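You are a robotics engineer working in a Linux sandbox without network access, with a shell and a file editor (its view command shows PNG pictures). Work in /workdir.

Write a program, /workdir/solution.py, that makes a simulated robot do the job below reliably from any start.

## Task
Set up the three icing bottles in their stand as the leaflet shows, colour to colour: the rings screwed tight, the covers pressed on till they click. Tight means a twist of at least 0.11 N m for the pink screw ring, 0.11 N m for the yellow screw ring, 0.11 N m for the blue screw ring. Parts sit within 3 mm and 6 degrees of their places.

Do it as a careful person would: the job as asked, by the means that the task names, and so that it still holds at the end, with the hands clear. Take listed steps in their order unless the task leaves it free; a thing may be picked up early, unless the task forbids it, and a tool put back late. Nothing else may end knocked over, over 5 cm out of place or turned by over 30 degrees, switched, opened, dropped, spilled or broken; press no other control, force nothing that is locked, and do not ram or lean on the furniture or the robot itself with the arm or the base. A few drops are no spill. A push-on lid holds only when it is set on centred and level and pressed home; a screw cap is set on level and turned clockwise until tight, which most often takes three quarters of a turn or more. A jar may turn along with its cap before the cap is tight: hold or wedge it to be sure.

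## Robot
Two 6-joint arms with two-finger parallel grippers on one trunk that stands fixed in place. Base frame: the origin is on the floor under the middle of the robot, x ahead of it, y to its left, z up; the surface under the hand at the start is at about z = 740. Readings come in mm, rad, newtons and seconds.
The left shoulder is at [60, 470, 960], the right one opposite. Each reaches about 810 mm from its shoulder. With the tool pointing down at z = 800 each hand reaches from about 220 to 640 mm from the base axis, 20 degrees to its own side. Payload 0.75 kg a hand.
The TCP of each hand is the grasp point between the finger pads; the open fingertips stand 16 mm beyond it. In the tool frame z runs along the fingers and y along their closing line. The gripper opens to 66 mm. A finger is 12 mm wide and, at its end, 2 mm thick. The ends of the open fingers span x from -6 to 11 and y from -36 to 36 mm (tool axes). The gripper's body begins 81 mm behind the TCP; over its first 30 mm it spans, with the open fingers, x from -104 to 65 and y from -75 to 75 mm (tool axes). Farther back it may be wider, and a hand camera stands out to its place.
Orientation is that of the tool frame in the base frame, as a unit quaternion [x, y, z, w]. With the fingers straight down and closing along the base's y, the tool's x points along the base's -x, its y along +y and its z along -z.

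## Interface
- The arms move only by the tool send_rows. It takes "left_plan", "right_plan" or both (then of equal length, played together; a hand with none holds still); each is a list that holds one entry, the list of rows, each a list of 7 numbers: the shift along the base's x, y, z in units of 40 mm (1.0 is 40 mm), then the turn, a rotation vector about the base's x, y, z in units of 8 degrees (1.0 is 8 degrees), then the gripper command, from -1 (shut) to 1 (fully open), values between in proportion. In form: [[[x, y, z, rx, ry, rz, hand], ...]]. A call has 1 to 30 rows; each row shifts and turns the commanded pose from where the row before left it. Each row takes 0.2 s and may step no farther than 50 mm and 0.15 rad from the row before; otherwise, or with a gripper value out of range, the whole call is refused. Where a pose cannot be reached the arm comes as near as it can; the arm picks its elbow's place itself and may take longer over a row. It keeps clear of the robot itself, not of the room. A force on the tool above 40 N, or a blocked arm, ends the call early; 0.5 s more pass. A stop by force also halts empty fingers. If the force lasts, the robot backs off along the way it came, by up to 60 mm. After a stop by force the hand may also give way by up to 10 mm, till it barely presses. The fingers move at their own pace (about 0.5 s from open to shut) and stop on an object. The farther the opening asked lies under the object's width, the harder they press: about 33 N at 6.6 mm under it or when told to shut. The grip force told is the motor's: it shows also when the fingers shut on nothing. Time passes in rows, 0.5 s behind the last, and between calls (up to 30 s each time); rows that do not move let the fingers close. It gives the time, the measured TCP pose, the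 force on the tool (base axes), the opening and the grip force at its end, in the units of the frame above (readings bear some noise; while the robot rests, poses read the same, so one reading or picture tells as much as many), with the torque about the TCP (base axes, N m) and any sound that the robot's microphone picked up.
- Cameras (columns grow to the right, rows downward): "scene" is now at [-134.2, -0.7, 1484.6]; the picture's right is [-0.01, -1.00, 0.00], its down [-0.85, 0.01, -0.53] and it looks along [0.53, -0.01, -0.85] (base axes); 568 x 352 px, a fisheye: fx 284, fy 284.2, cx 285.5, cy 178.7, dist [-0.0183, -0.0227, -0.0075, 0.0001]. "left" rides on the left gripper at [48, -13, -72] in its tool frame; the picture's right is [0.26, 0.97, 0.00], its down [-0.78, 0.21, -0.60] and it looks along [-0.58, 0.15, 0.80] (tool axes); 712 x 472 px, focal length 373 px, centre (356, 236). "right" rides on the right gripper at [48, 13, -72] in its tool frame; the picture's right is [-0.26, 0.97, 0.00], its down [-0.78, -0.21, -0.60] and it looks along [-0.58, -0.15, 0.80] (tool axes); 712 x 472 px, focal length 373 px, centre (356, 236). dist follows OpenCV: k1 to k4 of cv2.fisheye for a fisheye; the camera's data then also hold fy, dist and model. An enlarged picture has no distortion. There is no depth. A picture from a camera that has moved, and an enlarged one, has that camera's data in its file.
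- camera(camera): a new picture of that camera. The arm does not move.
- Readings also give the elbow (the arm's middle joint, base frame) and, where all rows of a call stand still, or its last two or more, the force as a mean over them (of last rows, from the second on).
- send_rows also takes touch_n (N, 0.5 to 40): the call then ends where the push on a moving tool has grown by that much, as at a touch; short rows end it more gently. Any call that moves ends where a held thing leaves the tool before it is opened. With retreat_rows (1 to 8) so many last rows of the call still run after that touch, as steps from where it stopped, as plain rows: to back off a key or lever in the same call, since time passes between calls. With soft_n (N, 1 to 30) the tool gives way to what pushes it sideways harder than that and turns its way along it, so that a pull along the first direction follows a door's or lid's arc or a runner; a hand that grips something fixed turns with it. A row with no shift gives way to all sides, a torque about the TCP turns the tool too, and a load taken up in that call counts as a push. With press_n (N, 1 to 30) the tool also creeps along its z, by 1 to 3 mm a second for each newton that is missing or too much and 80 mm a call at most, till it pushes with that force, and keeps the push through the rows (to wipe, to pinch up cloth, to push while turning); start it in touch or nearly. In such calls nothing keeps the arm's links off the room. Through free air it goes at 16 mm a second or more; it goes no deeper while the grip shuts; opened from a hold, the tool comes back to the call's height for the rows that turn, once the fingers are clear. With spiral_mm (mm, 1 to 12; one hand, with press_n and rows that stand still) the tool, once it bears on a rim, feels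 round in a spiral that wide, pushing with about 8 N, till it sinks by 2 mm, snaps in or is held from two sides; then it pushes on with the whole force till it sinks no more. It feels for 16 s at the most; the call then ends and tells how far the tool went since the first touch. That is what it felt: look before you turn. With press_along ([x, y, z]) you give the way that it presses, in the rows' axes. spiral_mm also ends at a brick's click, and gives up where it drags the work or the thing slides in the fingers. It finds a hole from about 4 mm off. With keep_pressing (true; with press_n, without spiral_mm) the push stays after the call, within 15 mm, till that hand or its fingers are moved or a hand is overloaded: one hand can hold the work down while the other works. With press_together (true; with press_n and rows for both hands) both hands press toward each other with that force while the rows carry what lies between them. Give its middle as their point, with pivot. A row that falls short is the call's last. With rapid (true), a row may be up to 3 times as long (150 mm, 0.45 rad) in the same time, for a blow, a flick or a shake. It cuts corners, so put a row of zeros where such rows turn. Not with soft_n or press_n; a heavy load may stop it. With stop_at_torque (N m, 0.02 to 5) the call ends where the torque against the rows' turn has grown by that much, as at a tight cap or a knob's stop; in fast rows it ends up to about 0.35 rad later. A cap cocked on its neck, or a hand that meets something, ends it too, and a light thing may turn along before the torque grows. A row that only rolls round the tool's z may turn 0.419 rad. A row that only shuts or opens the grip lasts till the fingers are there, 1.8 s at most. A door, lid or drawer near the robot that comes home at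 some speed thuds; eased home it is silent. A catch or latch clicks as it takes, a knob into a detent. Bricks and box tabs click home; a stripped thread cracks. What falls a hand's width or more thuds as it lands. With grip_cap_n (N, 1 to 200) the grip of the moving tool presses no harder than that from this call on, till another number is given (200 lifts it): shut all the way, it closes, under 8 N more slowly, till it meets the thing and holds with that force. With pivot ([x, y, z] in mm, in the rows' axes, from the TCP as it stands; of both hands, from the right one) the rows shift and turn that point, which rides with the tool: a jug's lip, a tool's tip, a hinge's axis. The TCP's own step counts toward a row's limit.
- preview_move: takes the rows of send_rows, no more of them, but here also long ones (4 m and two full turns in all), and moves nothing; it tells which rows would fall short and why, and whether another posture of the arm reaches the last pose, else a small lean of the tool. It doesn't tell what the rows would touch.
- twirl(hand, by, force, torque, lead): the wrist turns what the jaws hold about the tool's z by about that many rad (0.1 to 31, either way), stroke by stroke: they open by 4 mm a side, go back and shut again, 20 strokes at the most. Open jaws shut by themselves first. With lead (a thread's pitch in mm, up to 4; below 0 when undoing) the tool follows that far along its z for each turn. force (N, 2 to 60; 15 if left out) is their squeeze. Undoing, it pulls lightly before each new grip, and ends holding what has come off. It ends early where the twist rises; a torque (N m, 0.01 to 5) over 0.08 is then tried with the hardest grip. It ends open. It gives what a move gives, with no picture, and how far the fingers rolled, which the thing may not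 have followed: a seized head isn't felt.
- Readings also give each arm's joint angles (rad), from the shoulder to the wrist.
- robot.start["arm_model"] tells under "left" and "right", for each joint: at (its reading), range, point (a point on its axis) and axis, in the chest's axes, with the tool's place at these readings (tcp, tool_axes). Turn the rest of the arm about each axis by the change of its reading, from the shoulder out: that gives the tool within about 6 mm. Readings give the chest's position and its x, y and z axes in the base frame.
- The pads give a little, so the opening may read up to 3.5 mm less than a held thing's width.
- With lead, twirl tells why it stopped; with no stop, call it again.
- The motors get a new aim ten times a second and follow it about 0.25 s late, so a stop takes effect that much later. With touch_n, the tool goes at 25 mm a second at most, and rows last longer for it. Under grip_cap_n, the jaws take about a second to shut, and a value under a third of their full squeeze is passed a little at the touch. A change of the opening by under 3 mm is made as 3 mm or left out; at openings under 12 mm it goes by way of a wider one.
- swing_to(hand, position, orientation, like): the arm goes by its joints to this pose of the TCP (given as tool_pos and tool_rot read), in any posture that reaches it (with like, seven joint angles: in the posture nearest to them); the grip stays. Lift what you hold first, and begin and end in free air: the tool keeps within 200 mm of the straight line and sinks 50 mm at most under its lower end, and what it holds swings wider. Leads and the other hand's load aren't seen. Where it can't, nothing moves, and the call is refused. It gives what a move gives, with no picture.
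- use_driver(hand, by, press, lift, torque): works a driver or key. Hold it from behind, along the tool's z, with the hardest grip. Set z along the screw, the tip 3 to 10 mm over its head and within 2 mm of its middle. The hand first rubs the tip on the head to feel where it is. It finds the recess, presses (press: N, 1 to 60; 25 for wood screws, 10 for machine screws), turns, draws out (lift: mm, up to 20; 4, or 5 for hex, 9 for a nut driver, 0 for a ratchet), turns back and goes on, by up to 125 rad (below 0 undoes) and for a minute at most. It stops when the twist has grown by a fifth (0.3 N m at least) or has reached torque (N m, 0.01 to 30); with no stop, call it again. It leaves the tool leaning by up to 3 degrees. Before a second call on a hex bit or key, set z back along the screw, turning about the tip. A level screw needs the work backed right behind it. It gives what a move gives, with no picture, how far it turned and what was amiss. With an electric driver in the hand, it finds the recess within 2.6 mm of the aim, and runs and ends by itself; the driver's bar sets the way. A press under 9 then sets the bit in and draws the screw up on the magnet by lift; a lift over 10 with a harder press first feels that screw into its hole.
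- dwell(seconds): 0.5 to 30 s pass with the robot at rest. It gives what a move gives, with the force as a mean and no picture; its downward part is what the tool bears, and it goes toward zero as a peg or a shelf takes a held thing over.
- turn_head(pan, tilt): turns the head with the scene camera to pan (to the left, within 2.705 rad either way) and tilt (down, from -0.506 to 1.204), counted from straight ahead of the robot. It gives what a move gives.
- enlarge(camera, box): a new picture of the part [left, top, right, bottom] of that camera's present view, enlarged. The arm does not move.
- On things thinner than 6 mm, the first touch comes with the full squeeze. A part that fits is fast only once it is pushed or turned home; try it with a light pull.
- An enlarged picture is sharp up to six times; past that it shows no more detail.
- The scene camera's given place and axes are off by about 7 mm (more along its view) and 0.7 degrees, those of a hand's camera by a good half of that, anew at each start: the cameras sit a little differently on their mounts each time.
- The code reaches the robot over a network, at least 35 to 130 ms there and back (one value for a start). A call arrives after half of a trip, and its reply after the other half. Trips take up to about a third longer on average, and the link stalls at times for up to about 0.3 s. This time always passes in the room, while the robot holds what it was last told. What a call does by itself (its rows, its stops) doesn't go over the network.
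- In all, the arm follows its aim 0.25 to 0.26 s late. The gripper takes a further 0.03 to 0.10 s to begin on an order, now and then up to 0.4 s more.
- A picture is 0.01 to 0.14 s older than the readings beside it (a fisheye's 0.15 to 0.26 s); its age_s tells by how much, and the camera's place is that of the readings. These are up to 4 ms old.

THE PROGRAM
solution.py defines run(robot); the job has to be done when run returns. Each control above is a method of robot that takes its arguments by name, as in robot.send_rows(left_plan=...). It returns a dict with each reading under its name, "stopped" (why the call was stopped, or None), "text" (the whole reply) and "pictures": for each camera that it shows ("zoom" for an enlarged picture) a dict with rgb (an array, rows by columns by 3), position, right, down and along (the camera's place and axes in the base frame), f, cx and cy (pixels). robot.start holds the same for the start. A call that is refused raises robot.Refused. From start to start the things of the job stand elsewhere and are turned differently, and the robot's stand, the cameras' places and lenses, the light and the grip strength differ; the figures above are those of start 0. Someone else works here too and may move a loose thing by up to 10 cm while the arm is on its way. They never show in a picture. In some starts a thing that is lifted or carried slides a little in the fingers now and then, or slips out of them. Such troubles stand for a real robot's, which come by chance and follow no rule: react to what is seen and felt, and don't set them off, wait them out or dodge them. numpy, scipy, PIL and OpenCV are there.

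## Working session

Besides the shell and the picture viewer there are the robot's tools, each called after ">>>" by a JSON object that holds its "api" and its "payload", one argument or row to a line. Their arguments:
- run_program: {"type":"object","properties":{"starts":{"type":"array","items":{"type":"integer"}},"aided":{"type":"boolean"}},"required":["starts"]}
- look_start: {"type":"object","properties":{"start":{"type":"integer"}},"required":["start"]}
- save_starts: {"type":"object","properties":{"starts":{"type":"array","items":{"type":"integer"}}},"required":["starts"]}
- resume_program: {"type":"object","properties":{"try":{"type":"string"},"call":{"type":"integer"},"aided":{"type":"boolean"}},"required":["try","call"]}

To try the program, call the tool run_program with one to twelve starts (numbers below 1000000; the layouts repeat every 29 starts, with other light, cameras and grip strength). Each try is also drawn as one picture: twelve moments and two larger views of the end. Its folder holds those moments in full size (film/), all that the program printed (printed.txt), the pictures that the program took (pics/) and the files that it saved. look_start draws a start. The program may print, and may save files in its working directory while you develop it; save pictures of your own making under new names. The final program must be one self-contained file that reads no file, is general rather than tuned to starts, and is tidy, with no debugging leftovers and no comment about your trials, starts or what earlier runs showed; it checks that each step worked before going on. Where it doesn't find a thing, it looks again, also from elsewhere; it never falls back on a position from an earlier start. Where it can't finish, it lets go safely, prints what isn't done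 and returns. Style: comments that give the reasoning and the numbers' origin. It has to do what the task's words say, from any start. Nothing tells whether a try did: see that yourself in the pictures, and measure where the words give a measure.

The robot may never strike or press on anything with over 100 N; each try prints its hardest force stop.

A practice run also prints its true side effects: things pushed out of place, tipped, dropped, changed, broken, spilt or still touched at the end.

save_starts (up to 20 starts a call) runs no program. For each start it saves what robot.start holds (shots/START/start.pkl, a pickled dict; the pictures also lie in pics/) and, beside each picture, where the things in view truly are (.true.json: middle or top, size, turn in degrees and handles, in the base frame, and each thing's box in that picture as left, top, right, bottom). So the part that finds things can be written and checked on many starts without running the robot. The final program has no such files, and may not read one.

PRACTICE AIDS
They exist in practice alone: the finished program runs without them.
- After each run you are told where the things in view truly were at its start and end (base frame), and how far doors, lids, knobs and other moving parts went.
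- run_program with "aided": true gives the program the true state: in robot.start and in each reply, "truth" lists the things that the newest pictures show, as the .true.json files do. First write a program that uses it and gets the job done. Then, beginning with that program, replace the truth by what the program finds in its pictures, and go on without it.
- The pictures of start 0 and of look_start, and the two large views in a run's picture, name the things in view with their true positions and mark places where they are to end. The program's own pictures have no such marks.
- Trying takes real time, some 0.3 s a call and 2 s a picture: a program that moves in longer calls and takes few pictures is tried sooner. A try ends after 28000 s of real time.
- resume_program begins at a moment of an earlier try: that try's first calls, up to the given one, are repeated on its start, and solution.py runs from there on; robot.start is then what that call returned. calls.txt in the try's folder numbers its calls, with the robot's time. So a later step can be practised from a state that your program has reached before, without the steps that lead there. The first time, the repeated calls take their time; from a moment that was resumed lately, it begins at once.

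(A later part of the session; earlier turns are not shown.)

View /workdir/tmp/m.png

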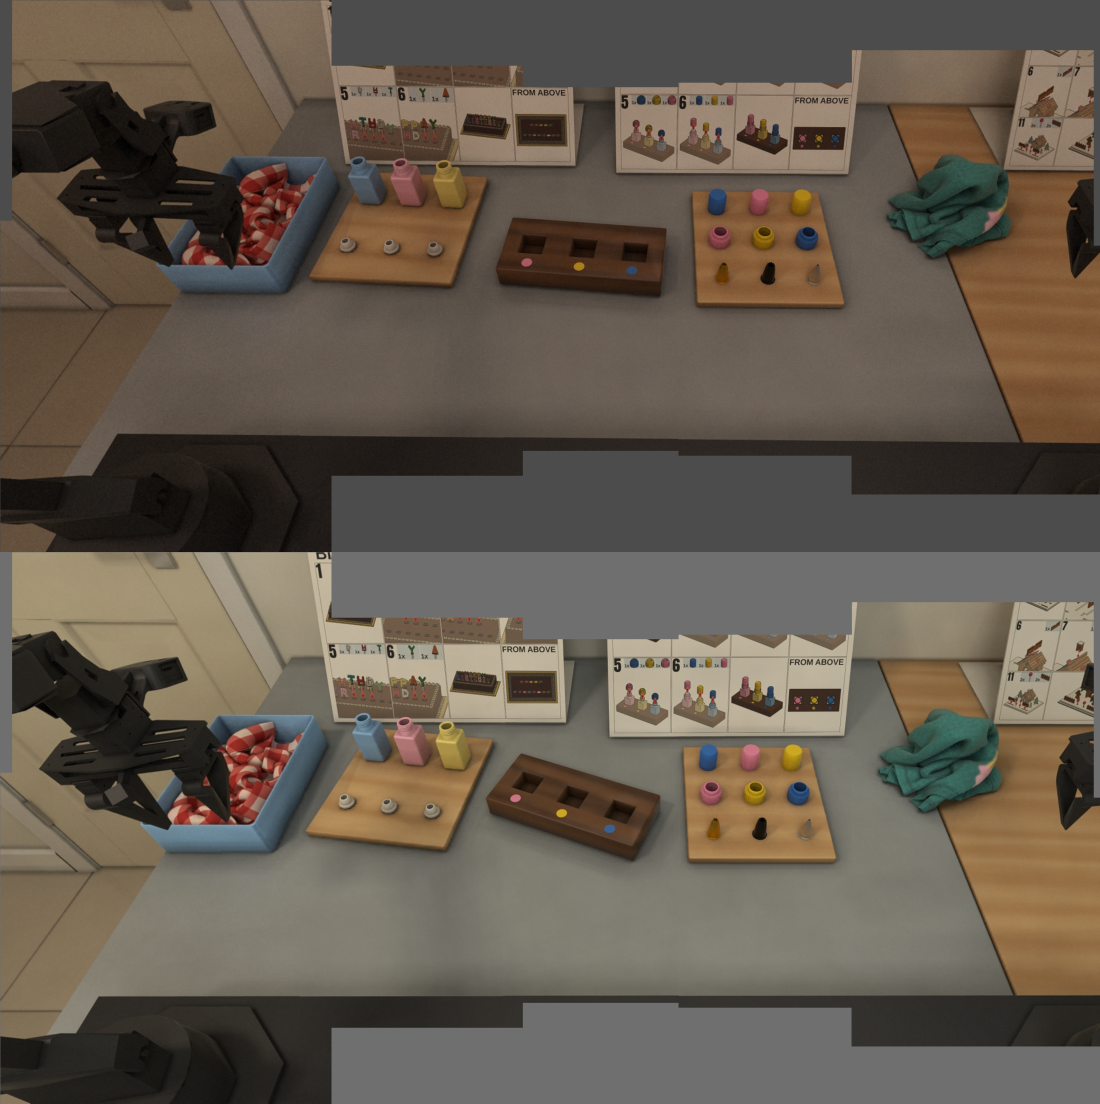

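```bash
cd /workdir && wc -l src/*.py dev/*.py && cat mk.sh && cat src/p1_geom.py src/p2_view.py
```

```text
   169 src/p1_geom.py
   224 src/p2_view.py
   166 src/p3_things.py
   370 src/p4_arm.py
   257 src/p5_world.py
   327 src/p6_hands.py
   142 src/p7_job.py
    36 dev/base.py
    24 dev/base2.py
    82 dev/dbg.py
    18 dev/dyn.py
    32 dev/e2.py
    24 dev/e3.py
    27 dev/e4.py
    17 dev/e5.py
    11 dev/e6.py
    24 dev/e7.py
    26 dev/e8.py
    15 dev/e9.py
     7 dev/ed.py
    35 dev/f1.py
     5 dev/g1.py
    19 dev/g2.py
    16 dev/g3.py
    29 dev/g4.py
    22 dev/g5.py
    14 dev/g6.py
    35 dev/j1.py
    25 dev/kin.py
    21 dev/off.py
    16 dev/setup.py
    52 dev/shapes.py
    19 dev/viz.py
  2306 total
#!/bin/sh
# builds a development solution.py: sources + hooks + the given experiment files
cat src/p[0-9]*.py dev/dbg.py "$@" > solution.py && python3 -m py_compile solution.py
import itertools

import cv2
import numpy as np
from scipy.spatial.transform import Rotation

UP = np.array([0.0, 0.0, 1.0])
TABLE = 740.0       # mm, the height of the table as the task gives it


# ---------------------------------------------------------------- frames
# A pose is a 4 x 4 matrix in mm. A "step" is six numbers: a shift, then a
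# rotation vector about the pose's own origin.

def frame(rotation=None, position=(0, 0, 0)):
    pose = np.eye(4)
    pose[:3, :3] = np.eye(3) if rotation is None else rotation
    pose[:3, 3] = position
    return pose


def turn(vector):
    return cv2.Rodrigues(np.asarray(vector, float))[0]


def turn_vector(rotation):
    return Rotation.from_matrix(rotation).as_rotvec()


def upright(position, yaw=0.0):
    return frame(turn(UP * yaw), position)


def yaw_of(pose):
    return np.arctan2(pose[1, 0], pose[0, 0])


def lean_of(pose):
    return np.arccos(np.clip(pose[2, 2], -1, 1))


def wrap(angle, period=2 * np.pi):
    return (angle + period / 2) % period - period / 2


def inverse(pose):
    return frame(pose[:3, :3].T, -pose[:3, :3].T @ pose[:3, 3])


def apply(pose, points):
    return np.asarray(points, float) @ pose[:3, :3].T + pose[:3, 3]


def stepped(pose, step):
    return frame(turn(step[3:]) @ pose[:3, :3], pose[:3, 3] + step[:3])


def shifted(pose, shift):
    return frame(pose[:3, :3], pose[:3, 3] + shift)


def step_between(start, end):
    return np.r_[end[:3, 3] - start[:3, 3], turn_vector(end[:3, :3] @ start[:3, :3].T)]


def carry(origin, point):
    """The matrix that restates a step about the origin as a step about the point."""
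    matrix = np.eye(6)
    matrix[:3, 3:] = np.cross(np.eye(3), np.asarray(point) - origin).T
    return matrix


def both(rotation):
    """The matrix that turns both halves of a step."""
    return np.kron(np.eye(2), rotation)


def variances(spread):
    return np.diag(np.square(np.asarray(spread, float)))


def unit(vectors):
    return vectors / np.maximum(np.linalg.norm(vectors, axis=-1, keepdims=True), 1e-9)


# ---------------------------------------------------------------- shapes

class Shape:
    """A solid stacked from level sections, and the lines that it shows.

    A level is (z, radius) for a circle, or (z, radius, half_x, half_y) for a
    rectangle grown by that radius. `creases` numbers the levels whose rim
    shows even inside the outline; `marks` are further lines on level faces,
    each (x, y, *level).
    """
    CORNERS = 48

    def __init__(self, levels, creases=(), marks=(), spacing=1.5):
        self.levels = np.array([tuple(level) + (0,) * (4 - len(level)) for level in levels], float)
        self.height = self.levels[-1, 0]
        self.radius = np.max(self.levels[:, 1] + np.hypot(self.levels[:, 2], self.levels[:, 3]))
        self.mesh = np.array([self.section(*level) for level in self.levels])
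        ahead = np.roll(self.mesh, -1, axis=1)
        walls = unit(np.cross(ahead[:-1] - self.mesh[:-1] + ahead[1:] - self.mesh[1:],
                              self.mesh[1:] - self.mesh[:-1] + ahead[1:] - ahead[:-1]))
        flat = np.tile(UP, (self.CORNERS, 1))
        faces = np.concatenate([[-flat], walls, [flat]])
        edges = []      # start, end, the normals of the two faces that meet there, always shown
        for i, ring in enumerate(self.mesh):
            convex = np.all(faces[i + 1][:, 2] >= faces[i][:, 2] - 1e-6)
            if convex or i in creases:
                edges.append((ring, ahead[i], faces[i], faces[i + 1], i in creases))
        for i, wall in enumerate(walls):
            edges.append((self.mesh[i], self.mesh[i + 1], wall, np.roll(wall, 1, axis=0), False))
        for x, y, *level in marks:
            ring = self.section(*level) + (x, y, 0)
            edges.append((ring, np.roll(ring, -1, axis=0), flat, flat, True))
        rows = []
        for starts, ends, first, second, shown in edges:
            for a, b, n1, n2 in zip(starts, ends, first, second):
                length = np.linalg.norm(b - a)
                count = max(1, round(length / spacing))
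                for k in range(count if length > 0.3 else 0):
                    rows.append(np.r_[a + (b - a) * (k + 0.5) / count, (b - a) / length, n1, n2,
                                      shown, length / count])
        rows = np.array(rows)
        self.points, self.tangents, self.first, self.second = np.split(rows[:, :12], 4, axis=1)
        self.shown, self.lengths = rows[:, 12] > 0, rows[:, 13]
        self.marked = np.all(self.first == self.second, axis=1) & self.shown

    def section(self, z, radius, half_x=0.0, half_y=0.0):
        angle = (np.arange(self.CORNERS) + 0.5) * 2 * np.pi / self.CORNERS
        cos, sin = np.cos(angle), np.sin(angle)
        return np.c_[half_x * np.sign(cos) + radius * cos, half_y * np.sign(sin) + radius * sin,
                     np.full(self.CORNERS, z)]

    def holds(self, points, margin=0.0):
        """Which of these points (own frame) lie in the solid grown by the margin."""
        z = points[..., 2]
        radius, half_x, half_y = (np.interp(z, self.levels[:, 0], self.levels[:, k]) for k in (1, 2, 3))
        x, y = np.abs(points[..., 0]) - half_x, np.abs(points[..., 1]) - half_y
        out = np.hypot(np.maximum(x, 0), np.maximum(y, 0)) + np.minimum(np.maximum(x, y), 0) - radius
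        return (out < margin) & (z > -margin) & (z < self.height + margin)

    def lines_seen_from(self, eye):
        """The samples on the outline and on open creases, for an eye in the own frame."""
        sight = eye - self.points
        first = np.einsum('ij,ij->i', sight, self.first) > 0
        second = np.einsum('ij,ij->i', sight, self.second) > 0
        index = np.flatnonzero((first != second) | (self.shown & first))
        reach = np.geomspace(0.6, self.height + self.radius, 24)
        rays = self.points[index, None] + unit(sight[index])[:, None] * reach[:, None]
        rays[..., 2] += 1.5 * self.marked[index, None]      # a mark may lie a little sunk
        return index[~self.holds(rays, -0.12).any(axis=1)]

    def face_seen_from(self, eye):
        """Points on the side that faces an eye (own frame), well inside the outline."""
        if self.height < self.radius / 2:       # a flat thing shows its top
            rim = self.points[(self.points[:, 2] > self.height - 0.01) & ~self.marked]
            return rim[::1 + len(rim) // 40] * (0.88, 0.88, 1)
        towards = np.arctan2(eye[1], eye[0])
        points = []
        for z in np.linspace(0.15, 0.8, 5) * self.height:
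            ring = self.section(z, *(np.interp(z, self.levels[:, 0], self.levels[:, k]) for k in (1, 2, 3)))
            for aside in (-0.6, 0, 0.6):
                way = np.array([np.cos(towards + aside), np.sin(towards + aside), 0])
                points.append(UP * z + 0.85 * np.max(ring @ way) * way)
        return np.array(points)



# ---------------------------------------------------------------- pictures

def given_eye(picture):
    """The camera's pose as the robot tells it: x right, y down, z along the view."""
    axes = np.array([picture['right'], picture['down'], picture['along']]).T
    return frame(Rotation.from_matrix(axes).as_matrix(), picture['position'])


def stitched(zooms, f):
    """Enlargements from one standpoint, joined into one picture of focal length f."""
    axes = given_eye(zooms[0])[:3, :3]
    warps, corners = [], []
    for zoom in zooms:
        lens = np.array([[zoom['f'], 0, zoom['cx'] - 0.5], [0, zoom['f'], zoom['cy'] - 0.5], [0, 0, 1]])
        warps.append(np.diag([f, f, 1.0]) @ axes.T @ given_eye(zoom)[:3, :3] @ np.linalg.inv(lens))
        box = np.array([[0, 0], [1, 0], [0, 1], [1, 1.0]]) * zoom['rgb'].shape[1::-1]
        corners.extend(cv2.perspectiveTransform(box[None], warps[-1])[0])
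    left, top = np.floor(np.min(corners, axis=0))
    width, height = (np.max(corners, axis=0) - (left, top)).astype(int)
    rgb = np.full((height, width, 3), np.median(zooms[0]['rgb']), np.uint8)
    for zoom, warp in zip(zooms, warps):
        cv2.warpPerspective(zoom['rgb'], np.array([[1, 0, -left], [0, 1, -top], [0, 0, 1]]) @ warp,
                            (width, height), rgb, cv2.INTER_LINEAR, cv2.BORDER_TRANSPARENT)
    return dict(zooms[0], rgb=rgb, f=f, cx=0.5 - left, cy=0.5 - top)


def sampled(image, pixels):
    """The image's values at pixels of any array shape."""
    flat = pixels.reshape(-1, 2).astype(np.float32)
    block = np.pad(flat, ((0, -len(flat) % 1024), (0, 0))).reshape(-1, 1024, 2)
    values = cv2.remap(image, block, None, cv2.INTER_LINEAR).reshape((-1,) + image.shape[2:])
    return values[:len(flat)].reshape(pixels.shape[:-1] + image.shape[2:])


class Fit:
    """A shape matched to a picture."""

    def __init__(self, pose, support, length, information):
        self.pose = pose
        self.support = support          # share of the visible lines that lie on an edge
        self.length = length            # mm of line in view
        self.information = information  # inverse covariance of a step, from the picture alone


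class View:
    """One undistorted picture, with the pose of its camera and its colour edges."""

    def __init__(self, picture, eye, grey=None):
        self.rgb = np.ascontiguousarray(picture['rgb'])
        self.size = np.array(self.rgb.shape[1::-1])
        self.f = picture['f']
        self.centre = np.array([picture['cx'], picture['cy']]) - 0.5
        self.eye = eye
        self.grey = grey                                      # how the bare table looks
        self.free = np.ones(self.rgb.shape[:2], np.uint8)     # 0 where fingers hide the view
        # Taken relative to its surroundings, an edge counts the same in any
        # light and colour cast. Changes of colour weigh more than changes of
        # brightness, which shadows also make.
        opponent = np.array([[0.33, 0.33, 0.33], [1.2, -1.2, 0], [0.5, 0.5, -1]], np.float32)
        self.smooth = cv2.GaussianBlur(self.rgb.astype(np.float32), (0, 0), 0.9)
        surroundings = cv2.blur(self.smooth, (25, 25)) + 0.35 * float(np.median(self.rgb[::3, ::3]))
        self.slopes = [cv2.transform(cv2.Scharr(self.smooth, cv2.CV_32F, dx, 1 - dx, scale=1 / 32) / surroundings,
                                     opponent) for dx in (1, 0)]
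        self.grain = max(float(np.median(np.linalg.norm(self.slopes[0][::3, ::3], axis=2))), 0.002)
        self.edge_maps = {}

    def project(self, points):
        local = apply(inverse(self.eye), points)
        return self.centre + self.f * local[..., :2] / np.maximum(local[..., 2:], 1.0)

    def scale_at(self, point):
        """Pixels per mm."""
        return self.f / max(apply(inverse(self.eye), point)[2], 30.0)

    def is_open(self, pixels):
        """Which pixels lie in the picture and not on a finger."""
        inside = np.all((pixels > 2) & (pixels < self.size - 3), axis=-1)
        at = np.clip(np.rint(pixels), 0, self.size - 1).astype(int)
        return inside & (self.free[at[..., 1], at[..., 0]] > 0)

    def sees(self, points, others=()):
        """Which points show in the picture, given other things as (shape, pose)."""
        eye = self.eye[:3, 3]
        seen = self.is_open(self.project(points)) & ((points - eye) @ self.eye[:3, 2] > 20)
        for shape, pose in others:
            middle = apply(pose, UP * shape.height / 2)
            size = np.hypot(shape.radius, shape.height / 2) + 1
            ways = unit(eye - points)
            nearest = np.sum((middle - points) * ways, axis=1)
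            close = seen & (np.linalg.norm(points + nearest[:, None] * ways - middle, axis=1) < size)
            if close.any():
                reach = np.maximum(nearest[close, None] + np.linspace(-size, size, 48), 1.0)
                rays = apply(inverse(pose), points[close, None] + ways[close, None] * reach[..., None])
                seen[close] = ~shape.holds(rays, np.where(reach > 5, 0.8, -0.1)).any(axis=1)
        return seen

    def lines(self, shape, pose, others=()):
        """The shape's visible line samples: points, pixels, normals in the picture, lengths."""
        index = shape.lines_seen_from(apply(inverse(pose), self.eye[:3, 3]))
        index = index[self.sees(apply(pose, shape.points[index]), others)]
        points = apply(pose, shape.points[index])
        pixels = self.project(points)
        along = self.project(points + 0.05 * shape.tangents[index] @ pose[:3, :3].T) - pixels
        return points, pixels, unit(along)[:, ::-1] * (1, -1), shape.lengths[index]

    def face(self, shape, pose, others=()):
        points = apply(pose, shape.face_seen_from(apply(inverse(pose), self.eye[:3, 3])))
        return points[self.sees(points, others)]

    def gauge_grey(self):
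        """Reads the table's colour off the strip that lies bare between the robot and the things."""
        strip = np.array(list(itertools.product(range(260, 390, 10), range(-300, 400, 20), [TABLE])))
        self.grey = np.median(sampled(self.smooth, self.project(strip[self.sees(strip)])), axis=0)
        return self.grey

    def likeness(self, paint, points):
        """How well the picture's colour at each point matches the paint, from 0 to 1."""
        logs = np.log((sampled(self.smooth, self.project(points)) + 3) / (self.grey + 3))
        colours = logs @ np.array([[1 / 3, 1 / 3, 1 / 3], [1, -1, 0], [0, 1, -1]]).T
        low, high = np.array(paint).T
        outside = np.maximum(np.maximum(low - colours, colours - high), 0) / (0.25, 0.05, 0.07)
        return np.exp(-0.5 * np.sum(outside ** 2, axis=-1))

    def paint_share(self, paint, shape, pose, others=()):
        """How much of the side in view has this paint; a half if the side is hidden."""
        points = self.face(shape, pose, others)
        return self.likeness(paint, points).mean() if len(points) > 2 else 0.5

    def edge_strength(self, pixels, normals):
        """The colour slope across each line less half that along it, in units of the grain.

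        `pixels` holds a row of trial places for each of the normals.
        """
        dx, dy = (sampled(slope, pixels) for slope in self.slopes)
        nx, ny = (normals[:, k, None, None].astype(np.float32) for k in (0, 1))
        across = np.linalg.norm(dx * nx + dy * ny, axis=2)
        along = np.linalg.norm(dx * ny - dy * nx, axis=2)
        return np.maximum(across - 0.5 * along, 0) / self.grain * self.is_open(pixels)

    def edge_near(self, pixels, reach):
        """How clear an edge lies within `reach` pixels of each place, from 0 to 1."""
        if reach not in self.edge_maps:
            square = sum(np.einsum('ijk,ijk->ij', slope, slope) for slope in self.slopes) / self.grain ** 2
            self.edge_maps[reach] = cv2.dilate(square / (square + 50), np.ones((2 * reach + 1,) * 2))
        return sampled(self.edge_maps[reach], pixels)

    def nearest_edges(self, pixels, normals, width):
        """For each line sample: how far along its normal the edge lies, and how clear it is."""
        offsets = np.linspace(-2.5 * width, 2.5 * width, 31)
        strength = self.edge_strength(pixels[:, None] + normals[:, None] * offsets[:, None], normals)
        before, peak, after = strength[:, :-2], strength[:, 1:-1], strength[:, 2:]
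        merit = ((peak >= before) & (peak > after)) * peak / (peak + 8) \
            * np.exp(-0.5 * (offsets[1:-1] / width) ** 2)
        row, best = np.arange(len(pixels)), merit.argmax(axis=1)
        before, peak, after = before[row, best], peak[row, best], after[row, best]
        fine = np.clip(0.5 * (after - before) / np.maximum(2 * peak - before - after, 1e-6), -1, 1)
        clear = peak ** 2 / (peak ** 2 + 9) * (merit[row, best] > 0)
        return offsets[best + 1] + fine * (offsets[1] - offsets[0]), clear

    def pixel_shift(self, points, normals, origin):
        """How far each sample moves along its normal for a step about the origin."""
        local = apply(inverse(self.eye), points)
        depth = local[:, 2:]
        pull = np.c_[normals, -np.sum(normals * local[:, :2], axis=1, keepdims=True) / depth] \
            * self.f / depth @ self.eye[:3, :3].T
        return np.c_[pull, np.cross(points - origin, pull)]

    def candidates(self, shape, paint, pose, reach, count):
        """Level shifts of the pose, up to `reach` mm along x and y, with the paint inside and edges around."""
        eye = apply(inverse(pose), self.eye[:3, 3])
        face = apply(pose, shape.face_seen_from(eye))
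        outline = apply(pose, shape.points[shape.lines_seen_from(eye)])
        outline = outline[np.linspace(0, len(outline) - 1, 24).astype(int)]
        xs, ys = (np.arange(-r, r + 1, 3.0) for r in np.broadcast_to(reach, 2))
        shifts = np.stack(np.meshgrid(xs, ys, [0.0], indexing='ij'), axis=-1)[:, :, 0]
        score = self.likeness(paint, face[len(face) // 2] + shifts)
        likely = score > 0.05
        places = shifts[likely][:, None]
        if not len(places):
            return []
        slack = int(np.ceil(1.5 * self.scale_at(pose[:3, 3])))
        score[~likely] = 0
        score[likely] = self.likeness(paint, face + places).mean(axis=1) \
            * self.edge_near(self.project(outline + places), slack).mean(axis=1)
        peaks = (score >= cv2.dilate(score, np.ones((5, 5)))) & (score > 0.15)
        best = np.argsort(-score[peaks])[:count]
        return [shifted(pose, shift) for shift in shifts[peaks][best]]

    def search(self, shape, pose, reach, axes=np.eye(3)[:2], others=()):
        """The pose, shifted up to `reach` mm along two axes, whose lines meet the most edges."""
        points, pixels, normals, lengths = self.lines(shape, pose, others)
        if len(points) < 10:
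            return pose
        few = slice(None, None, 1 + len(points) // 130)
        pitch = 1.8 / self.scale_at(points.mean(axis=0))
        ticks = np.linspace(-reach, reach, min(2 * int(reach / pitch) + 3, 61))
        shifts = np.array(list(itertools.product(ticks, ticks))) @ axes
        strength = self.edge_strength(self.project(points[few, None] + shifts), normals[few])
        score = lengths[few] @ (strength ** 2 / (strength ** 2 + 16))
        score *= 1 - 0.1 * np.sum(shifts ** 2, axis=1) / reach ** 2
        return shifted(pose, shifts[score.argmax()])

    def fit(self, shape, pose, covariance, others=(), width=4.0):
        """Draws the shape's lines onto the nearest edges, by a step of about this covariance."""
        prior, stiffness = pose, np.linalg.inv(covariance)
        for width in np.geomspace(width, 1.2, 8):
            points, pixels, normals, lengths = self.lines(shape, pose, others)
            if len(points) < 8:
                return Fit(pose, 0.0, 0.0, np.zeros((6, 6)))
            miss, clear = self.nearest_edges(pixels, normals, width)
            rows = self.pixel_shift(points, normals, pose[:3, 3])
            away = step_between(pose, prior)
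            step = np.zeros(6)
            for _ in range(3):
                # Neighbouring samples err together: about 4 mm of line count
                # as one reading that is good to half a pixel.
                weight = lengths * clear / (1 + ((miss - rows @ step) / (0.6 * width)) ** 2) ** 2
                information = rows.T @ (rows * weight[:, None])
                step = np.linalg.solve(information + stiffness, rows.T @ (weight * miss) + stiffness @ away)
            pose = stepped(pose, step)
        support = lengths @ (clear * (np.abs(miss - rows @ step) < 1.5)) / lengths.sum()
        return Fit(pose, support, lengths.sum(), information)
```

```bash
cd /workdir && cat src/p3_things.py src/p4_arm.py
```

```text
# ---------------------------------------------------------------- the things of the job
# Sizes are in mm and were measured on enlarged pictures of the parts.


BOARD = TABLE + 14      # the top of the two boards that the parts are laid out on
COLOURS = ('pink', 'yellow', 'blue')
NOZZLE_OF = {'pink': 'silver', 'yellow': 'gold', 'blue': 'black'}       # the leaflet's step 4
POCKET_X = {'pink': -80.0, 'yellow': 0.0, 'blue': 80.0}     # along the stand, as its dots show
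POCKET_Z, DOT_Y = 14.0, -38.5
THREAD_TURNS, PITCH = 3, 3.0


def rounded_box(half_x, half_y, height, radius):
    x, y = half_x - radius, half_y - radius
    return [(0, 0.1, x, y), (0.3 * radius, 0.7 * radius, x, y), (radius, radius, x, y),
            (height - radius, radius, x, y), (height - 0.3 * radius, 0.7 * radius, x, y), (height, 0.1, x, y)]


def nozzle(at_28, tip, creases=()):
    return Shape([(0, 11.2), (1.3, 11.2), (1.31, 9.4), (11.8, 9.27), (28, at_28), (34, tip)], creases, spacing=1)


STAND = Shape(rounded_box(125, 54.8, 40, 2.6), spacing=3,
              marks=[(x, DOT_Y, 40.3, 8) for x in POCKET_X.values()]
              + [(x, 0, 39, 0.1, 18.9, 18.9) for x in POCKET_X.values()])
DOT = Shape([(0, 8), (0.3, 8)])
BOTTLE = Shape(rounded_box(18, 18, 64.3, 4.3) + [(64.31, 13.3), (68.3, 11.75), (80.5, 11.75), (82, 11.2)],
               creases=[9], marks=[(0, 0, 81, 7.9)], spacing=2)
COUPLER = Shape([(0, 7.2), (10, 7.7), (10.01, 11.57), (13, 11.57), (13.01, 7.6), (19, 7.5), (24, 6.22)],
                creases=[3], marks=[(0, 0, 24, 4.87)], spacing=1)
NOZZLES = {'silver': nozzle(3.75, 2.1, creases=[2]), 'gold': nozzle(5.9, 3.7), 'black': nozzle(7.2, 5.5)}
RING = Shape([(0, 16.45), (3, 16.8), (16.45, 16.8), (19, 15.9), (19.01, 12.2), (24, 12.2), (25.55, 11.2)],
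             marks=[(0, 0, 25.55, 9.95)])
COVER = Shape([(0, 14.85), (30.6, 14.9), (35.05, 13.03)], creases=[2])

# A paint is a box of colours relative to the bare table, in natural logarithms:
# brightness, red over green, green over blue. Lit and shaded sides both fit in.
PLASTIC = {'pink': ((-0.7, 0.3), (0.42, 0.7), (-0.28, -0.05)),
           'yellow': ((-1.1, 0.0), (0.1, 0.31), (1.0, 2.3)),
           'blue': ((-1.1, 0.0), (-0.75, -0.2), (-0.62, -0.35))}
PALE = {'pink': ((-0.7, 0.3), (0.26, 0.46), (-0.15, 0.03)),
        'yellow': ((-0.9, 0.3), (0.06, 0.22), (0.5, 0.8)),
        'blue': ((-0.9, 0.2), (-0.33, -0.11), (-0.28, -0.1))}
METAL = {'silver': ((-0.8, 0.1), (0.0, 0.24), (0.0, 0.33)),
         'gold': ((-1.5, -0.5), (0.2, 0.55), (1.0, 2.8)),
         'black': ((-3.0, -1.25), (-0.1, 0.4), (-0.1, 0.55))}
WHITE = ((-0.4, 0.5), (-0.02, 0.11), (-0.02, 0.14))
WALNUT = ((-1.5, -0.4), (0.2, 0.45), (0.12, 0.45))


class Placed:
    """A pose that the belief may correct."""

    def __init__(self, pose=None):
        self.pose = pose

    def correct(self, step):
        if self.pose is not None:
            self.pose = stepped(self.pose, step)


class Thing(Placed):
    """A part of the set. Its pose is that of the middle of its underside.

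    The pose is in the frame of the holder: the arm that grips it, the part
    that it has been set on, or None for a thing that stands loose.
    """

    def __init__(self, name, shape, paint, waist=None, levels=(BOARD, TABLE)):
        super().__init__()
        self.name, self.shape, self.paint = name, shape, paint
        self.waist = waist          # the height at which the fingers take it
        self.levels = levels        # the heights at which it may stand loose
        self.round = not shape.levels[:, 2].any()
        self.holder = None

    def place(self):
        return self.pose if self.holder is None else self.holder.place() @ self.pose

    def links(self, point):
        """How its own errors and those of its holders shift the point."""
        own = carry(self.place()[:3, 3], point)
        if self.holder is None:
            return [(self, own)]
        return [(self, own @ both(self.holder.place()[:3, :3]))] + self.holder.links(point)

    def is_located(self):
        return self.pose is not None and (not isinstance(self.holder, Thing) or self.holder.is_located())

    def root(self):
        """The lowest part of the stack that it belongs to."""
        return self.holder.root() if isinstance(self.holder, Thing) else self

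    def in_hand(self):
        return isinstance(self.holder, Arm)

    def middle(self):
        return apply(self.place(), UP * self.shape.height / 2)

    def top(self):
        return apply(self.place(), UP * self.shape.height)[2]

    def width(self):
        levels = self.shape.levels
        return 2 * np.interp(self.waist, levels[:, 0], levels[:, 1] + levels[:, 3])


class Seat:
    """Where a part belongs on another.

    `entry` is how far above the seat the two first have to fit. Below the
    height `bite` the part is caught by its guide and will not fall off.
    """

    def __init__(self, base, position, entry=0.0, bite=0.0):
        self.base, self.pose, self.entry, self.bite = base, upright(position), entry, bite

    def place(self):
        return self.base.place() @ self.pose


class Belief:
    """How unsure the poses and the calibration are, and how their errors go together.

    This is a Kalman filter. Each member has six errors. A measurement is
    described by links: pairs of a member and the matrix that takes its errors
    to the measured step.
    """

    def __init__(self):
        self.slots = {}
        self.covariance = np.zeros((0, 0))

    def fade(self, member, keep, spread):
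        """Keeps a share of what is known of the member and adds new doubt."""
        if member not in self.slots:
            self.slots[member] = slice(len(self.covariance), len(self.covariance) + 6)
            self.covariance = np.pad(self.covariance, (0, 6))
        slot = self.slots[member]
        self.covariance[slot] *= keep
        self.covariance[:, slot] *= keep
        self.covariance[slot, slot] += variances(spread)

    def rows(self, links):
        rows = np.zeros((6, len(self.covariance)))
        for member, matrix in links:
            rows[:, self.slots[member]] += matrix
        return rows

    def doubt(self, links):
        rows = self.rows(links)
        return rows @ self.covariance @ rows.T

    def weight(self, links, information):
        """The inverse covariance of a measured step; the information may be singular."""
        return information @ np.linalg.inv(np.eye(6) + self.doubt(links) @ information)

    def learn(self, links, miss, information):
        shared = self.covariance @ self.rows(links).T
        gain = shared @ self.weight(links, information)
        self.covariance -= gain @ shared.T
        self.covariance = (self.covariance + self.covariance.T) / 2
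        for member, slot in self.slots.items():
            member.correct(gain[slot] @ miss)


# ---------------------------------------------------------------- the arms

OPEN = 66.0     # mm, the widest opening of the fingers


class Trouble(Exception):
    """A step did not go as planned."""


def pointing(azimuth, tilt):
    """Tool axes with the fingers down, leaning ahead by tilt, closing level and across the azimuth."""
    return turn(UP * azimuth) @ turn((0, -tilt, 0)) @ np.diag([-1.0, 1.0, -1.0])


class Chain:
    """The geometry of one arm."""
    JOINTS = [0, 1, 3, 4, 5, 6]     # the third reading belongs to no joint
    REACH = 598.0                   # shoulder to wrist; stretched out it is 606
    LEAST_BEND = 0.45               # a straighter wrist makes the forearm spin

    def __init__(self, start, hand):
        model = start['arm_model'][hand]
        chest = frame(np.array(start['chest axes']).T, start['chest position'])
        self.rest, self.limits, points, axes = (np.array(model[key])[self.JOINTS]
                                                for key in ('at', 'range', 'point', 'axis'))
        self.points, self.axes = apply(chest, points), unit(axes @ chest[:3, :3].T)
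        self.tool = chest @ frame(Rotation.from_matrix(np.array(model['tool_axes']).T).as_matrix(), model['tcp'])
        self.shoulder = self.points[1]
        self.wrist = apply(inverse(self.tool), self.points[4])

    def forward(self, joints):
        """The tool's pose, and a point and the direction of each joint's axis."""
        rotation, shift, points, axes = np.eye(3), np.zeros(3), [], []
        for point, axis, angle in zip(self.points, self.axes, joints - self.rest):
            points.append(rotation @ point + shift)
            axes.append(rotation @ axis)
            rotation = rotation @ turn(axis * angle)
            shift = points[-1] - rotation @ point
        return frame(rotation, shift) @ self.tool, np.array(points), np.array(axes)

    def pose(self, joints):
        return self.forward(joints)[0]

    def jacobian(self, joints, point):
        """The step about the point for a radian of each joint."""
        _, points, axes = self.forward(joints)
        return np.vstack([np.cross(axes, point - points).T, axes.T])

    def solve(self, pose, joints):
        """The joint angles for a pose, in the posture of the given ones."""
        weights = np.array([1, 1, 1, 200, 200, 200.0])
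        for _ in range(40):
            reached, points, axes = self.forward(joints)
            miss = step_between(reached, pose) * weights
            if np.abs(miss).max() < 0.01:
                break
            rows = np.vstack([np.cross(axes, reached[:3, 3] - points).T, axes.T]) * weights[:, None]
            step = np.linalg.solve(rows.T @ rows + np.eye(6), rows.T @ miss)
            joints = joints + step * min(1, 0.3 / np.abs(step).max())
        return joints

    def stretch(self, pose):
        return np.linalg.norm(apply(pose, self.wrist) - self.shoulder)

    def bearing(self, point):
        return np.arctan2(point[1] - self.shoulder[1], point[0] - self.shoulder[0])

    def posture(self, pose):
        """Joint angles for the pose with the elbow up and the wrist bent down, or None."""
        if not 200 < self.stretch(pose) < self.REACH:
            return None
        guess = np.array([self.rest[0], 0.5, 1.2, 0, 1.2, 0])
        guess[0] += self.axes[0, 2] * wrap(self.bearing(apply(pose, self.wrist)) - self.bearing(self.points[4]))
        guess[5] = turn_vector(self.pose(guess)[:3, :3].T @ pose[:3, :3]) @ self.tool[:3, :3].T @ self.axes[5]
        joints = self.solve(pose, guess)
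        fits = np.abs(step_between(self.pose(joints), pose)).max() < 0.02 and joints[4] > self.LEAST_BEND \
            and np.all((joints > self.limits[:, 0] + 0.1) & (joints < self.limits[:, 1] - 0.1))
        return joints if fits else None


class Fingers:
    """The two wedge fingers in the tool frame, as measured in the hand pictures.

    Corners are (x, distance outward from the opening, z).
    """
    TIP = [(8.1, 0, 16), (8.1, 1.8, 16), (-1.6, 0, 16), (-1.6, 1.8, 16)]
    WEDGE = TIP + [(20.5, 6.2, -48), (20.5, 30, -48), (-23.6, 6.2, -48), (-23.6, 30, -48)]
    KNUCKLE = [(x, y, z) for x, z in ((17, -26), (27, -33), (31, -42), (31, -60), (0, -60)) for y in (4.5, 42)]
    EDGES = [((8.1, 1.8, 16), (14.25, 14.9, -14)), ((8.1, -0.05, 16), (-1.6, -0.05, 16)),
             ((-1.6, -0.05, 16), (-17.4, 4.3, -30))]

    def __init__(self, opening):
        self.opening = opening
        shares = np.linspace(0.12, 0.88, 12)[:, None]
        ends = [pair for edge in self.EDGES for pair in self.sides(edge)]
        self.points = np.vstack([a + (b - a) * shares for a, b in ends])
        self.tangents = np.repeat([unit(b - a) for a, b in ends], len(shares), axis=0)
        self.lengths = np.repeat([np.linalg.norm(b - a) / 15 for a, b in ends], len(shares))

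    def sides(self, corners):
        return [(np.array(corners) + (0, self.opening / 2, 0)) * (1, side, 1) for side in (1, -1)]

    def lines_seen_from(self, eye):
        """From 40 mm of opening on, the hand's camera sees all these edges."""
        return np.arange(len(self.points))

    def hide(self, view, tool):
        for corners in self.sides(self.WEDGE) + self.sides(self.KNUCKLE):
            hull = cv2.convexHull(np.rint(view.project(apply(tool, corners))).astype(np.int32))
            cv2.fillConvexPoly(view.free, hull, 0)
        view.free = cv2.erode(view.free, np.ones((7, 7)))


class Angles:
    """Six joint errors that the belief may correct."""

    def __init__(self):
        self.value = np.zeros(6)

    def correct(self, step):
        self.value = self.value + step


class Arm:
    """One arm with its camera. All poses here are true ones: the readings' errors are taken out.

    A joint comes to rest off its aim: by the sag, and by the slack of its friction to the
    one side or the other. The aims allow for both, so the arm stops where it is meant to.
    """
    # Both were fitted on moves there and back. The sag grows with the hand's lever about the joint,
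    # and the friction with that load.
    SAG = np.array([0, 51, 21, 0, 40, 0]) / 1e6         # rad for each mm of lever
    SLACK, GRIT = np.array([2.5, 4, 3.5, 3, 3, 3]) / 1000, 0.65     # rad unloaded, and the share of the sag
    LEAST = np.array([0.3, 1.2, 0.7, 1.2, 0.7, 3]) / 1000   # rad: smaller moves are left out
    PLAY = np.array([0.7, 0.8, 1, 2, 2, 2]) / 1000      # rad: error that changes from place to place

    def __init__(self, robot, hand, belief):
        self.robot, self.hand, self.belief = robot, hand, belief
        self.chain = Chain(robot.start, hand)
        self.joints = self.chain.rest.copy()
        self.extra_sag = np.zeros(6)        # what the moves have shown beyond the fit
        self.guess_aim()
        self.opening = self.asked_opening = OPEN
        self.reply, self.sounds = robot.start, ''
        self.grey = None
        self.given_mount = inverse(self.chain.tool) @ given_eye(robot.start['pictures'][hand])
        self.offsets, self.play, self.mount = Angles(), Angles(), Placed(self.given_mount)
        # The task gives 2 to 6 degrees for the tool, most of it in the wrist,
        # and about 4 mm and 0.4 degrees for the camera on its mount.
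        belief.fade(self.offsets, 0, np.radians([1, 0.7, 0.7, 2, 1.5, 3.5]))
        belief.fade(self.play, 0, self.PLAY)
        belief.fade(self.mount, 0, [3, 3, 3, 0.005, 0.005, 0.005])

    # ---- where it is

    def true_joints(self):
        return self.joints + self.offsets.value + self.play.value

    def tool(self):
        return self.chain.pose(self.true_joints())

    place = tool

    def eye(self):
        return self.tool() @ self.mount.pose

    def links(self, point):
        """How the joints' errors shift a point that the hand carries."""
        joints = self.chain.jacobian(self.true_joints(), point)
        return [(self.offsets, joints), (self.play, joints)]

    def eye_links(self, point):
        """How the calibration's errors shift what the camera shows at the point."""
        mount = carry(self.eye()[:3, 3], point) @ both(self.tool()[:3, :3])
        return [(member, -matrix) for member, matrix in self.links(point) + [(self.mount, mount)]]

    def call(self, name, **arguments):
        """Calls the robot and takes in the readings."""
        self.reply = reply = getattr(self.robot, name)(**arguments)
        before = self.joints
        # The position is read to 0.1 mm, the angles only to a milliradian: both are weighed.
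        joints = np.array(reply[self.hand + '_joint angles'])[Chain.JOINTS]
        read = frame(Rotation.from_quat(reply[self.hand + '_tool_rot']).as_matrix(), reply[self.hand + '_tool_pos'])
        pose = self.chain.pose(joints)
        weights = 1 / np.array([0.12, 0.12, 0.12, 0.0012, 0.0012, 0.0012])
        rows = self.chain.jacobian(joints, pose[:3, 3]) * weights[:, None]
        self.joints = joints + np.linalg.solve(rows.T @ rows + np.eye(6) / 0.0006 ** 2,
                                               rows.T @ (step_between(pose, read) * weights))
        self.opening = reply[self.hand + '_opening']
        self.sounds += reply.get('heard') or ''
        keep = np.exp(-np.linalg.norm(self.joints - before) / 0.3 - 0.03)
        self.play.value = self.play.value * keep
        self.belief.fade(self.play, keep, self.PLAY * np.sqrt(1 - keep ** 2))
        return reply

    def picture(self):
        return self.robot.camera(camera=self.hand)['pictures'][self.hand]

    def view(self):
        view = View(self.picture(), self.eye(), self.grey)
        Fingers(self.opening).hide(view, self.tool())
        return view

    # ---- the aim, which is the pose that the motors are told

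    def sag_and_slack(self, joints):
        sag = self.SAG * self.chain.jacobian(joints, self.chain.pose(joints)[:3, 3])[2]
        return sag + self.extra_sag, self.SLACK + self.GRIT * np.abs(sag)

    def guess_aim(self):
        """At the start and after a stop the robot sets the aim by itself, so that the hand barely presses."""
        self.aim, self.aim_is_known = self.chain.pose(self.joints + self.sag_and_slack(self.joints)[0]), False

    def relax(self, pull=0.0):
        """Aims each joint at where it stands, plus the pull, so that nothing springs or creeps.

        The aim is given outright. From then on the sum of the rows tells it exactly.
        """
        aim = self.chain.pose(self.joints + self.sag_and_slack(self.joints)[0] + pull)
        self.call('swing_to', hand=self.hand, position=aim[:3, 3].tolist(),
                  orientation=Rotation.from_matrix(aim[:3, :3]).as_quat().tolist(),
                  like=np.insert(self.joints, 2, 0).tolist())
        self.aim, self.aim_is_known = aim, True

    def lead(self):
        """How far each joint's aim lies ahead of the joint."""
        return self.chain.solve(self.aim, self.joints) - self.joints

    def send(self, steps, **options):
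        """Sends steps of the aim as rows, split where they are too long for one."""
        rows = []
        for step in steps:
            parts = int(max(np.linalg.norm(step[:3]) / 48, np.linalg.norm(step[3:]) / 0.1401)) + 1
            row = np.r_[step[:3] / 40 / parts, np.degrees(step[3:]) / 8 / parts, 2 * self.asked_opening / OPEN - 1]
            rows += [row.tolist()] * parts
            self.aim = stepped(self.aim, step)
        for first in range(0, len(rows), 30):
            reply = self.call('send_rows', **{self.hand + '_plan': [rows[first:first + 30]]}, **options)
            if reply['stopped']:
                self.guess_aim()
                break
        return reply

    def send_aims(self, aims, **options):
        """Takes the aim through a list of joint angles, one row each."""
        poses = [self.aim] + [self.chain.pose(joints) for joints in aims]
        return self.send([step_between(*pair) for pair in zip(poses, poses[1:])], **options)

    # ---- moving

    def follow(self, path, loaded=False):
        """Goes through a list of true joint angles, one row each. A load makes the joints lag."""
        if not self.aim_is_known:
            self.relax()
        errors = self.offsets.value + self.play.value
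        here, lead, ways, runs, aims = self.joints, self.lead(), np.zeros(6), np.zeros(6), []
        for joints in path:
            step = joints - errors - here
            step *= np.abs(step) > self.LEAST
            runs = np.where(step * ways < 0, 0, runs) + np.abs(step)
            ways = np.where(step, np.sign(step), ways)
            sag, slack = self.sag_and_slack(here + step)
            before, lead = lead, np.where(step, sag + ways * slack, lead)
            if not aims:    # a jerk would throw the joints anywhere in their slack, so it is taken up gently
                aims = [here + before + (lead - before) * share for share in (0.5, 0.9)]
            here = here + step
            aims.append(here + lead)
        aims[-1:] = [aims[-2] + (aims[-1] - aims[-2]) * share for share in (0.5, 0.85, 1)]
        if self.send_aims(aims)['stopped']:
            raise Trouble(f'the {self.hand} arm was stopped on its way')
        if not loaded:      # a joint that has run a fair way stands at the edge of its slack
            surplus = np.clip(self.lead() - lead, -0.01, 0.01)
            self.extra_sag = 0.9 * self.extra_sag + 0.3 * np.minimum(runs / 0.02, 1) * surplus
        self.ways, self.runs = ways, runs

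    def line_to(self, pose, pace, start=None):
        """Joint angles along the straight line to the pose, `pace` mm apart."""
        joints = self.true_joints() if start is None else start
        begin = self.chain.pose(joints)
        step = step_between(begin, pose)
        count = int(max(np.linalg.norm(step[:3]), 250 * np.linalg.norm(step[3:])) / pace) + 1
        path = []
        for k in range(1, count + 1):
            joints = self.chain.solve(stepped(begin, step * k / count), joints)
            path.append(joints)
        return path

    def slide(self, pose, pace=10.0, loaded=False):
        self.follow(self.line_to(pose, pace), loaded)

    def raised(self, pose, height):
        """The pose lifted to the height, drawn in toward the shoulder if the arm is too short for that."""
        pose = shifted(pose, UP * max(height - pose[2, 3], 0))
        inward = unit((self.chain.shoulder - pose[:3, 3]) * (1, 1, 0))
        while self.chain.stretch(pose) > Chain.REACH - 3:
            pose = shifted(pose, 2 * inward)
        return pose

    def travel(self, pose, height):
        """Rises to the height, swings over by the joints and comes down to the pose."""
        path = self.line_to(self.raised(self.tool(), height), 20)
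        end = self.chain.posture(pose)
        if end is None:
            raise Trouble(f'the {self.hand} arm does not reach that place')
        over = self.chain.solve(self.raised(pose, height), end)
        count = int(np.max(np.abs(over - path[-1]) / (0.06, 0.06, 0.08, 0.11, 0.11, 0.11))) + 1
        path += list(np.linspace(path[-1], over, count + 1)[1:])
        self.follow(path + self.line_to(pose, 15, over))

    def home_in(self, point, target):
        """Lowers the point (tool frame) to the target in short steps, steering as it goes.

        While the arm keeps sinking, its joints stay at the edges of their slack and follow small
        changes to within half a millimetre. Only the base joint may have to turn back.
        """
        for _ in range(16):
            place = apply(self.tool(), point)
            miss = target - place
            if miss[2] > -1:
                break
            sag, slack = self.sag_and_slack(self.joints)
            strain = self.lead() - sag
            if strain[1] > slack[1] + 0.025:
                raise Trouble(f'the {self.hand} hand has come down on something')
            across = self.chain.jacobian(self.true_joints(), place)[:3, 0]
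            swing = miss @ across / (across @ across)
            step = 0.6 * (miss - swing * across) * (1, 1, 0) + UP * max(miss[2], min(miss[2] / 4, -2.5))
            if swing * strain[0] > 0:
                step += 0.8 * swing * across
            elif abs(swing) * np.linalg.norm(across) > 0.45:
                step += (0.8 * (np.sign(swing) * slack[0] - strain[0]) + 0.5 * swing) * across
            if self.send([np.r_[step / 3, 0, 0, 0]] * 3)['stopped']:
                raise Trouble(f'the {self.hand} hand has come down on something')

    def push(self, step, count, **options):
        """Takes a straight step in so many rows, and tells whether a stop has ended it."""
        start = self.aim
        if not self.send([step / count] * count, **options)['stopped']:
            return False
        # Such a stop leaves the aim on the step's line.
        self.aim = stepped(start, step * (step_between(start, self.aim) @ step) / (step @ step))
        return True

    def feel_down(self, depth, force):
        return self.push(np.r_[-UP * depth, 0, 0, 0], min(int(depth) + 1, 30), touch_n=force)

    def roll(self):
        """How far the last joint is turned, clockwise as seen from behind the hand."""
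        return self.joints[5] * np.sign(self.chain.axes[5] @ self.chain.tool[:3, 2])

    def roll_by(self, angle, **options):
        """Turns the last joint alone. About any axis but the aim's own, the hand would wander off."""
        return self.push(np.r_[0, 0, 0, self.aim[:3, 2] * angle], int(abs(angle) / 0.1401) + 1, **options)

    def twist(self):
        """The clockwise twist that the hand applies, with the friction of the last joint in it."""
        return -np.dot(self.reply[self.hand + '_moment'], self.aim[:3, 2])

    def lean_on(self, depth):
        """Presses down harder, as for this many mm. Each joint is aimed ahead by its share of the load,
        since a straight step would make the soft arm skid sideways."""
        shares = -self.chain.jacobian(self.joints, self.chain.pose(self.joints)[:3, 3])[2]
        step = shares * depth / (shares @ shares)
        return self.send_aims(self.joints + self.lead() + np.outer((0.5, 1), step))

    def grip(self, opening, **options):
        self.asked_opening = opening
        return self.send([np.zeros(6)], **options)
```

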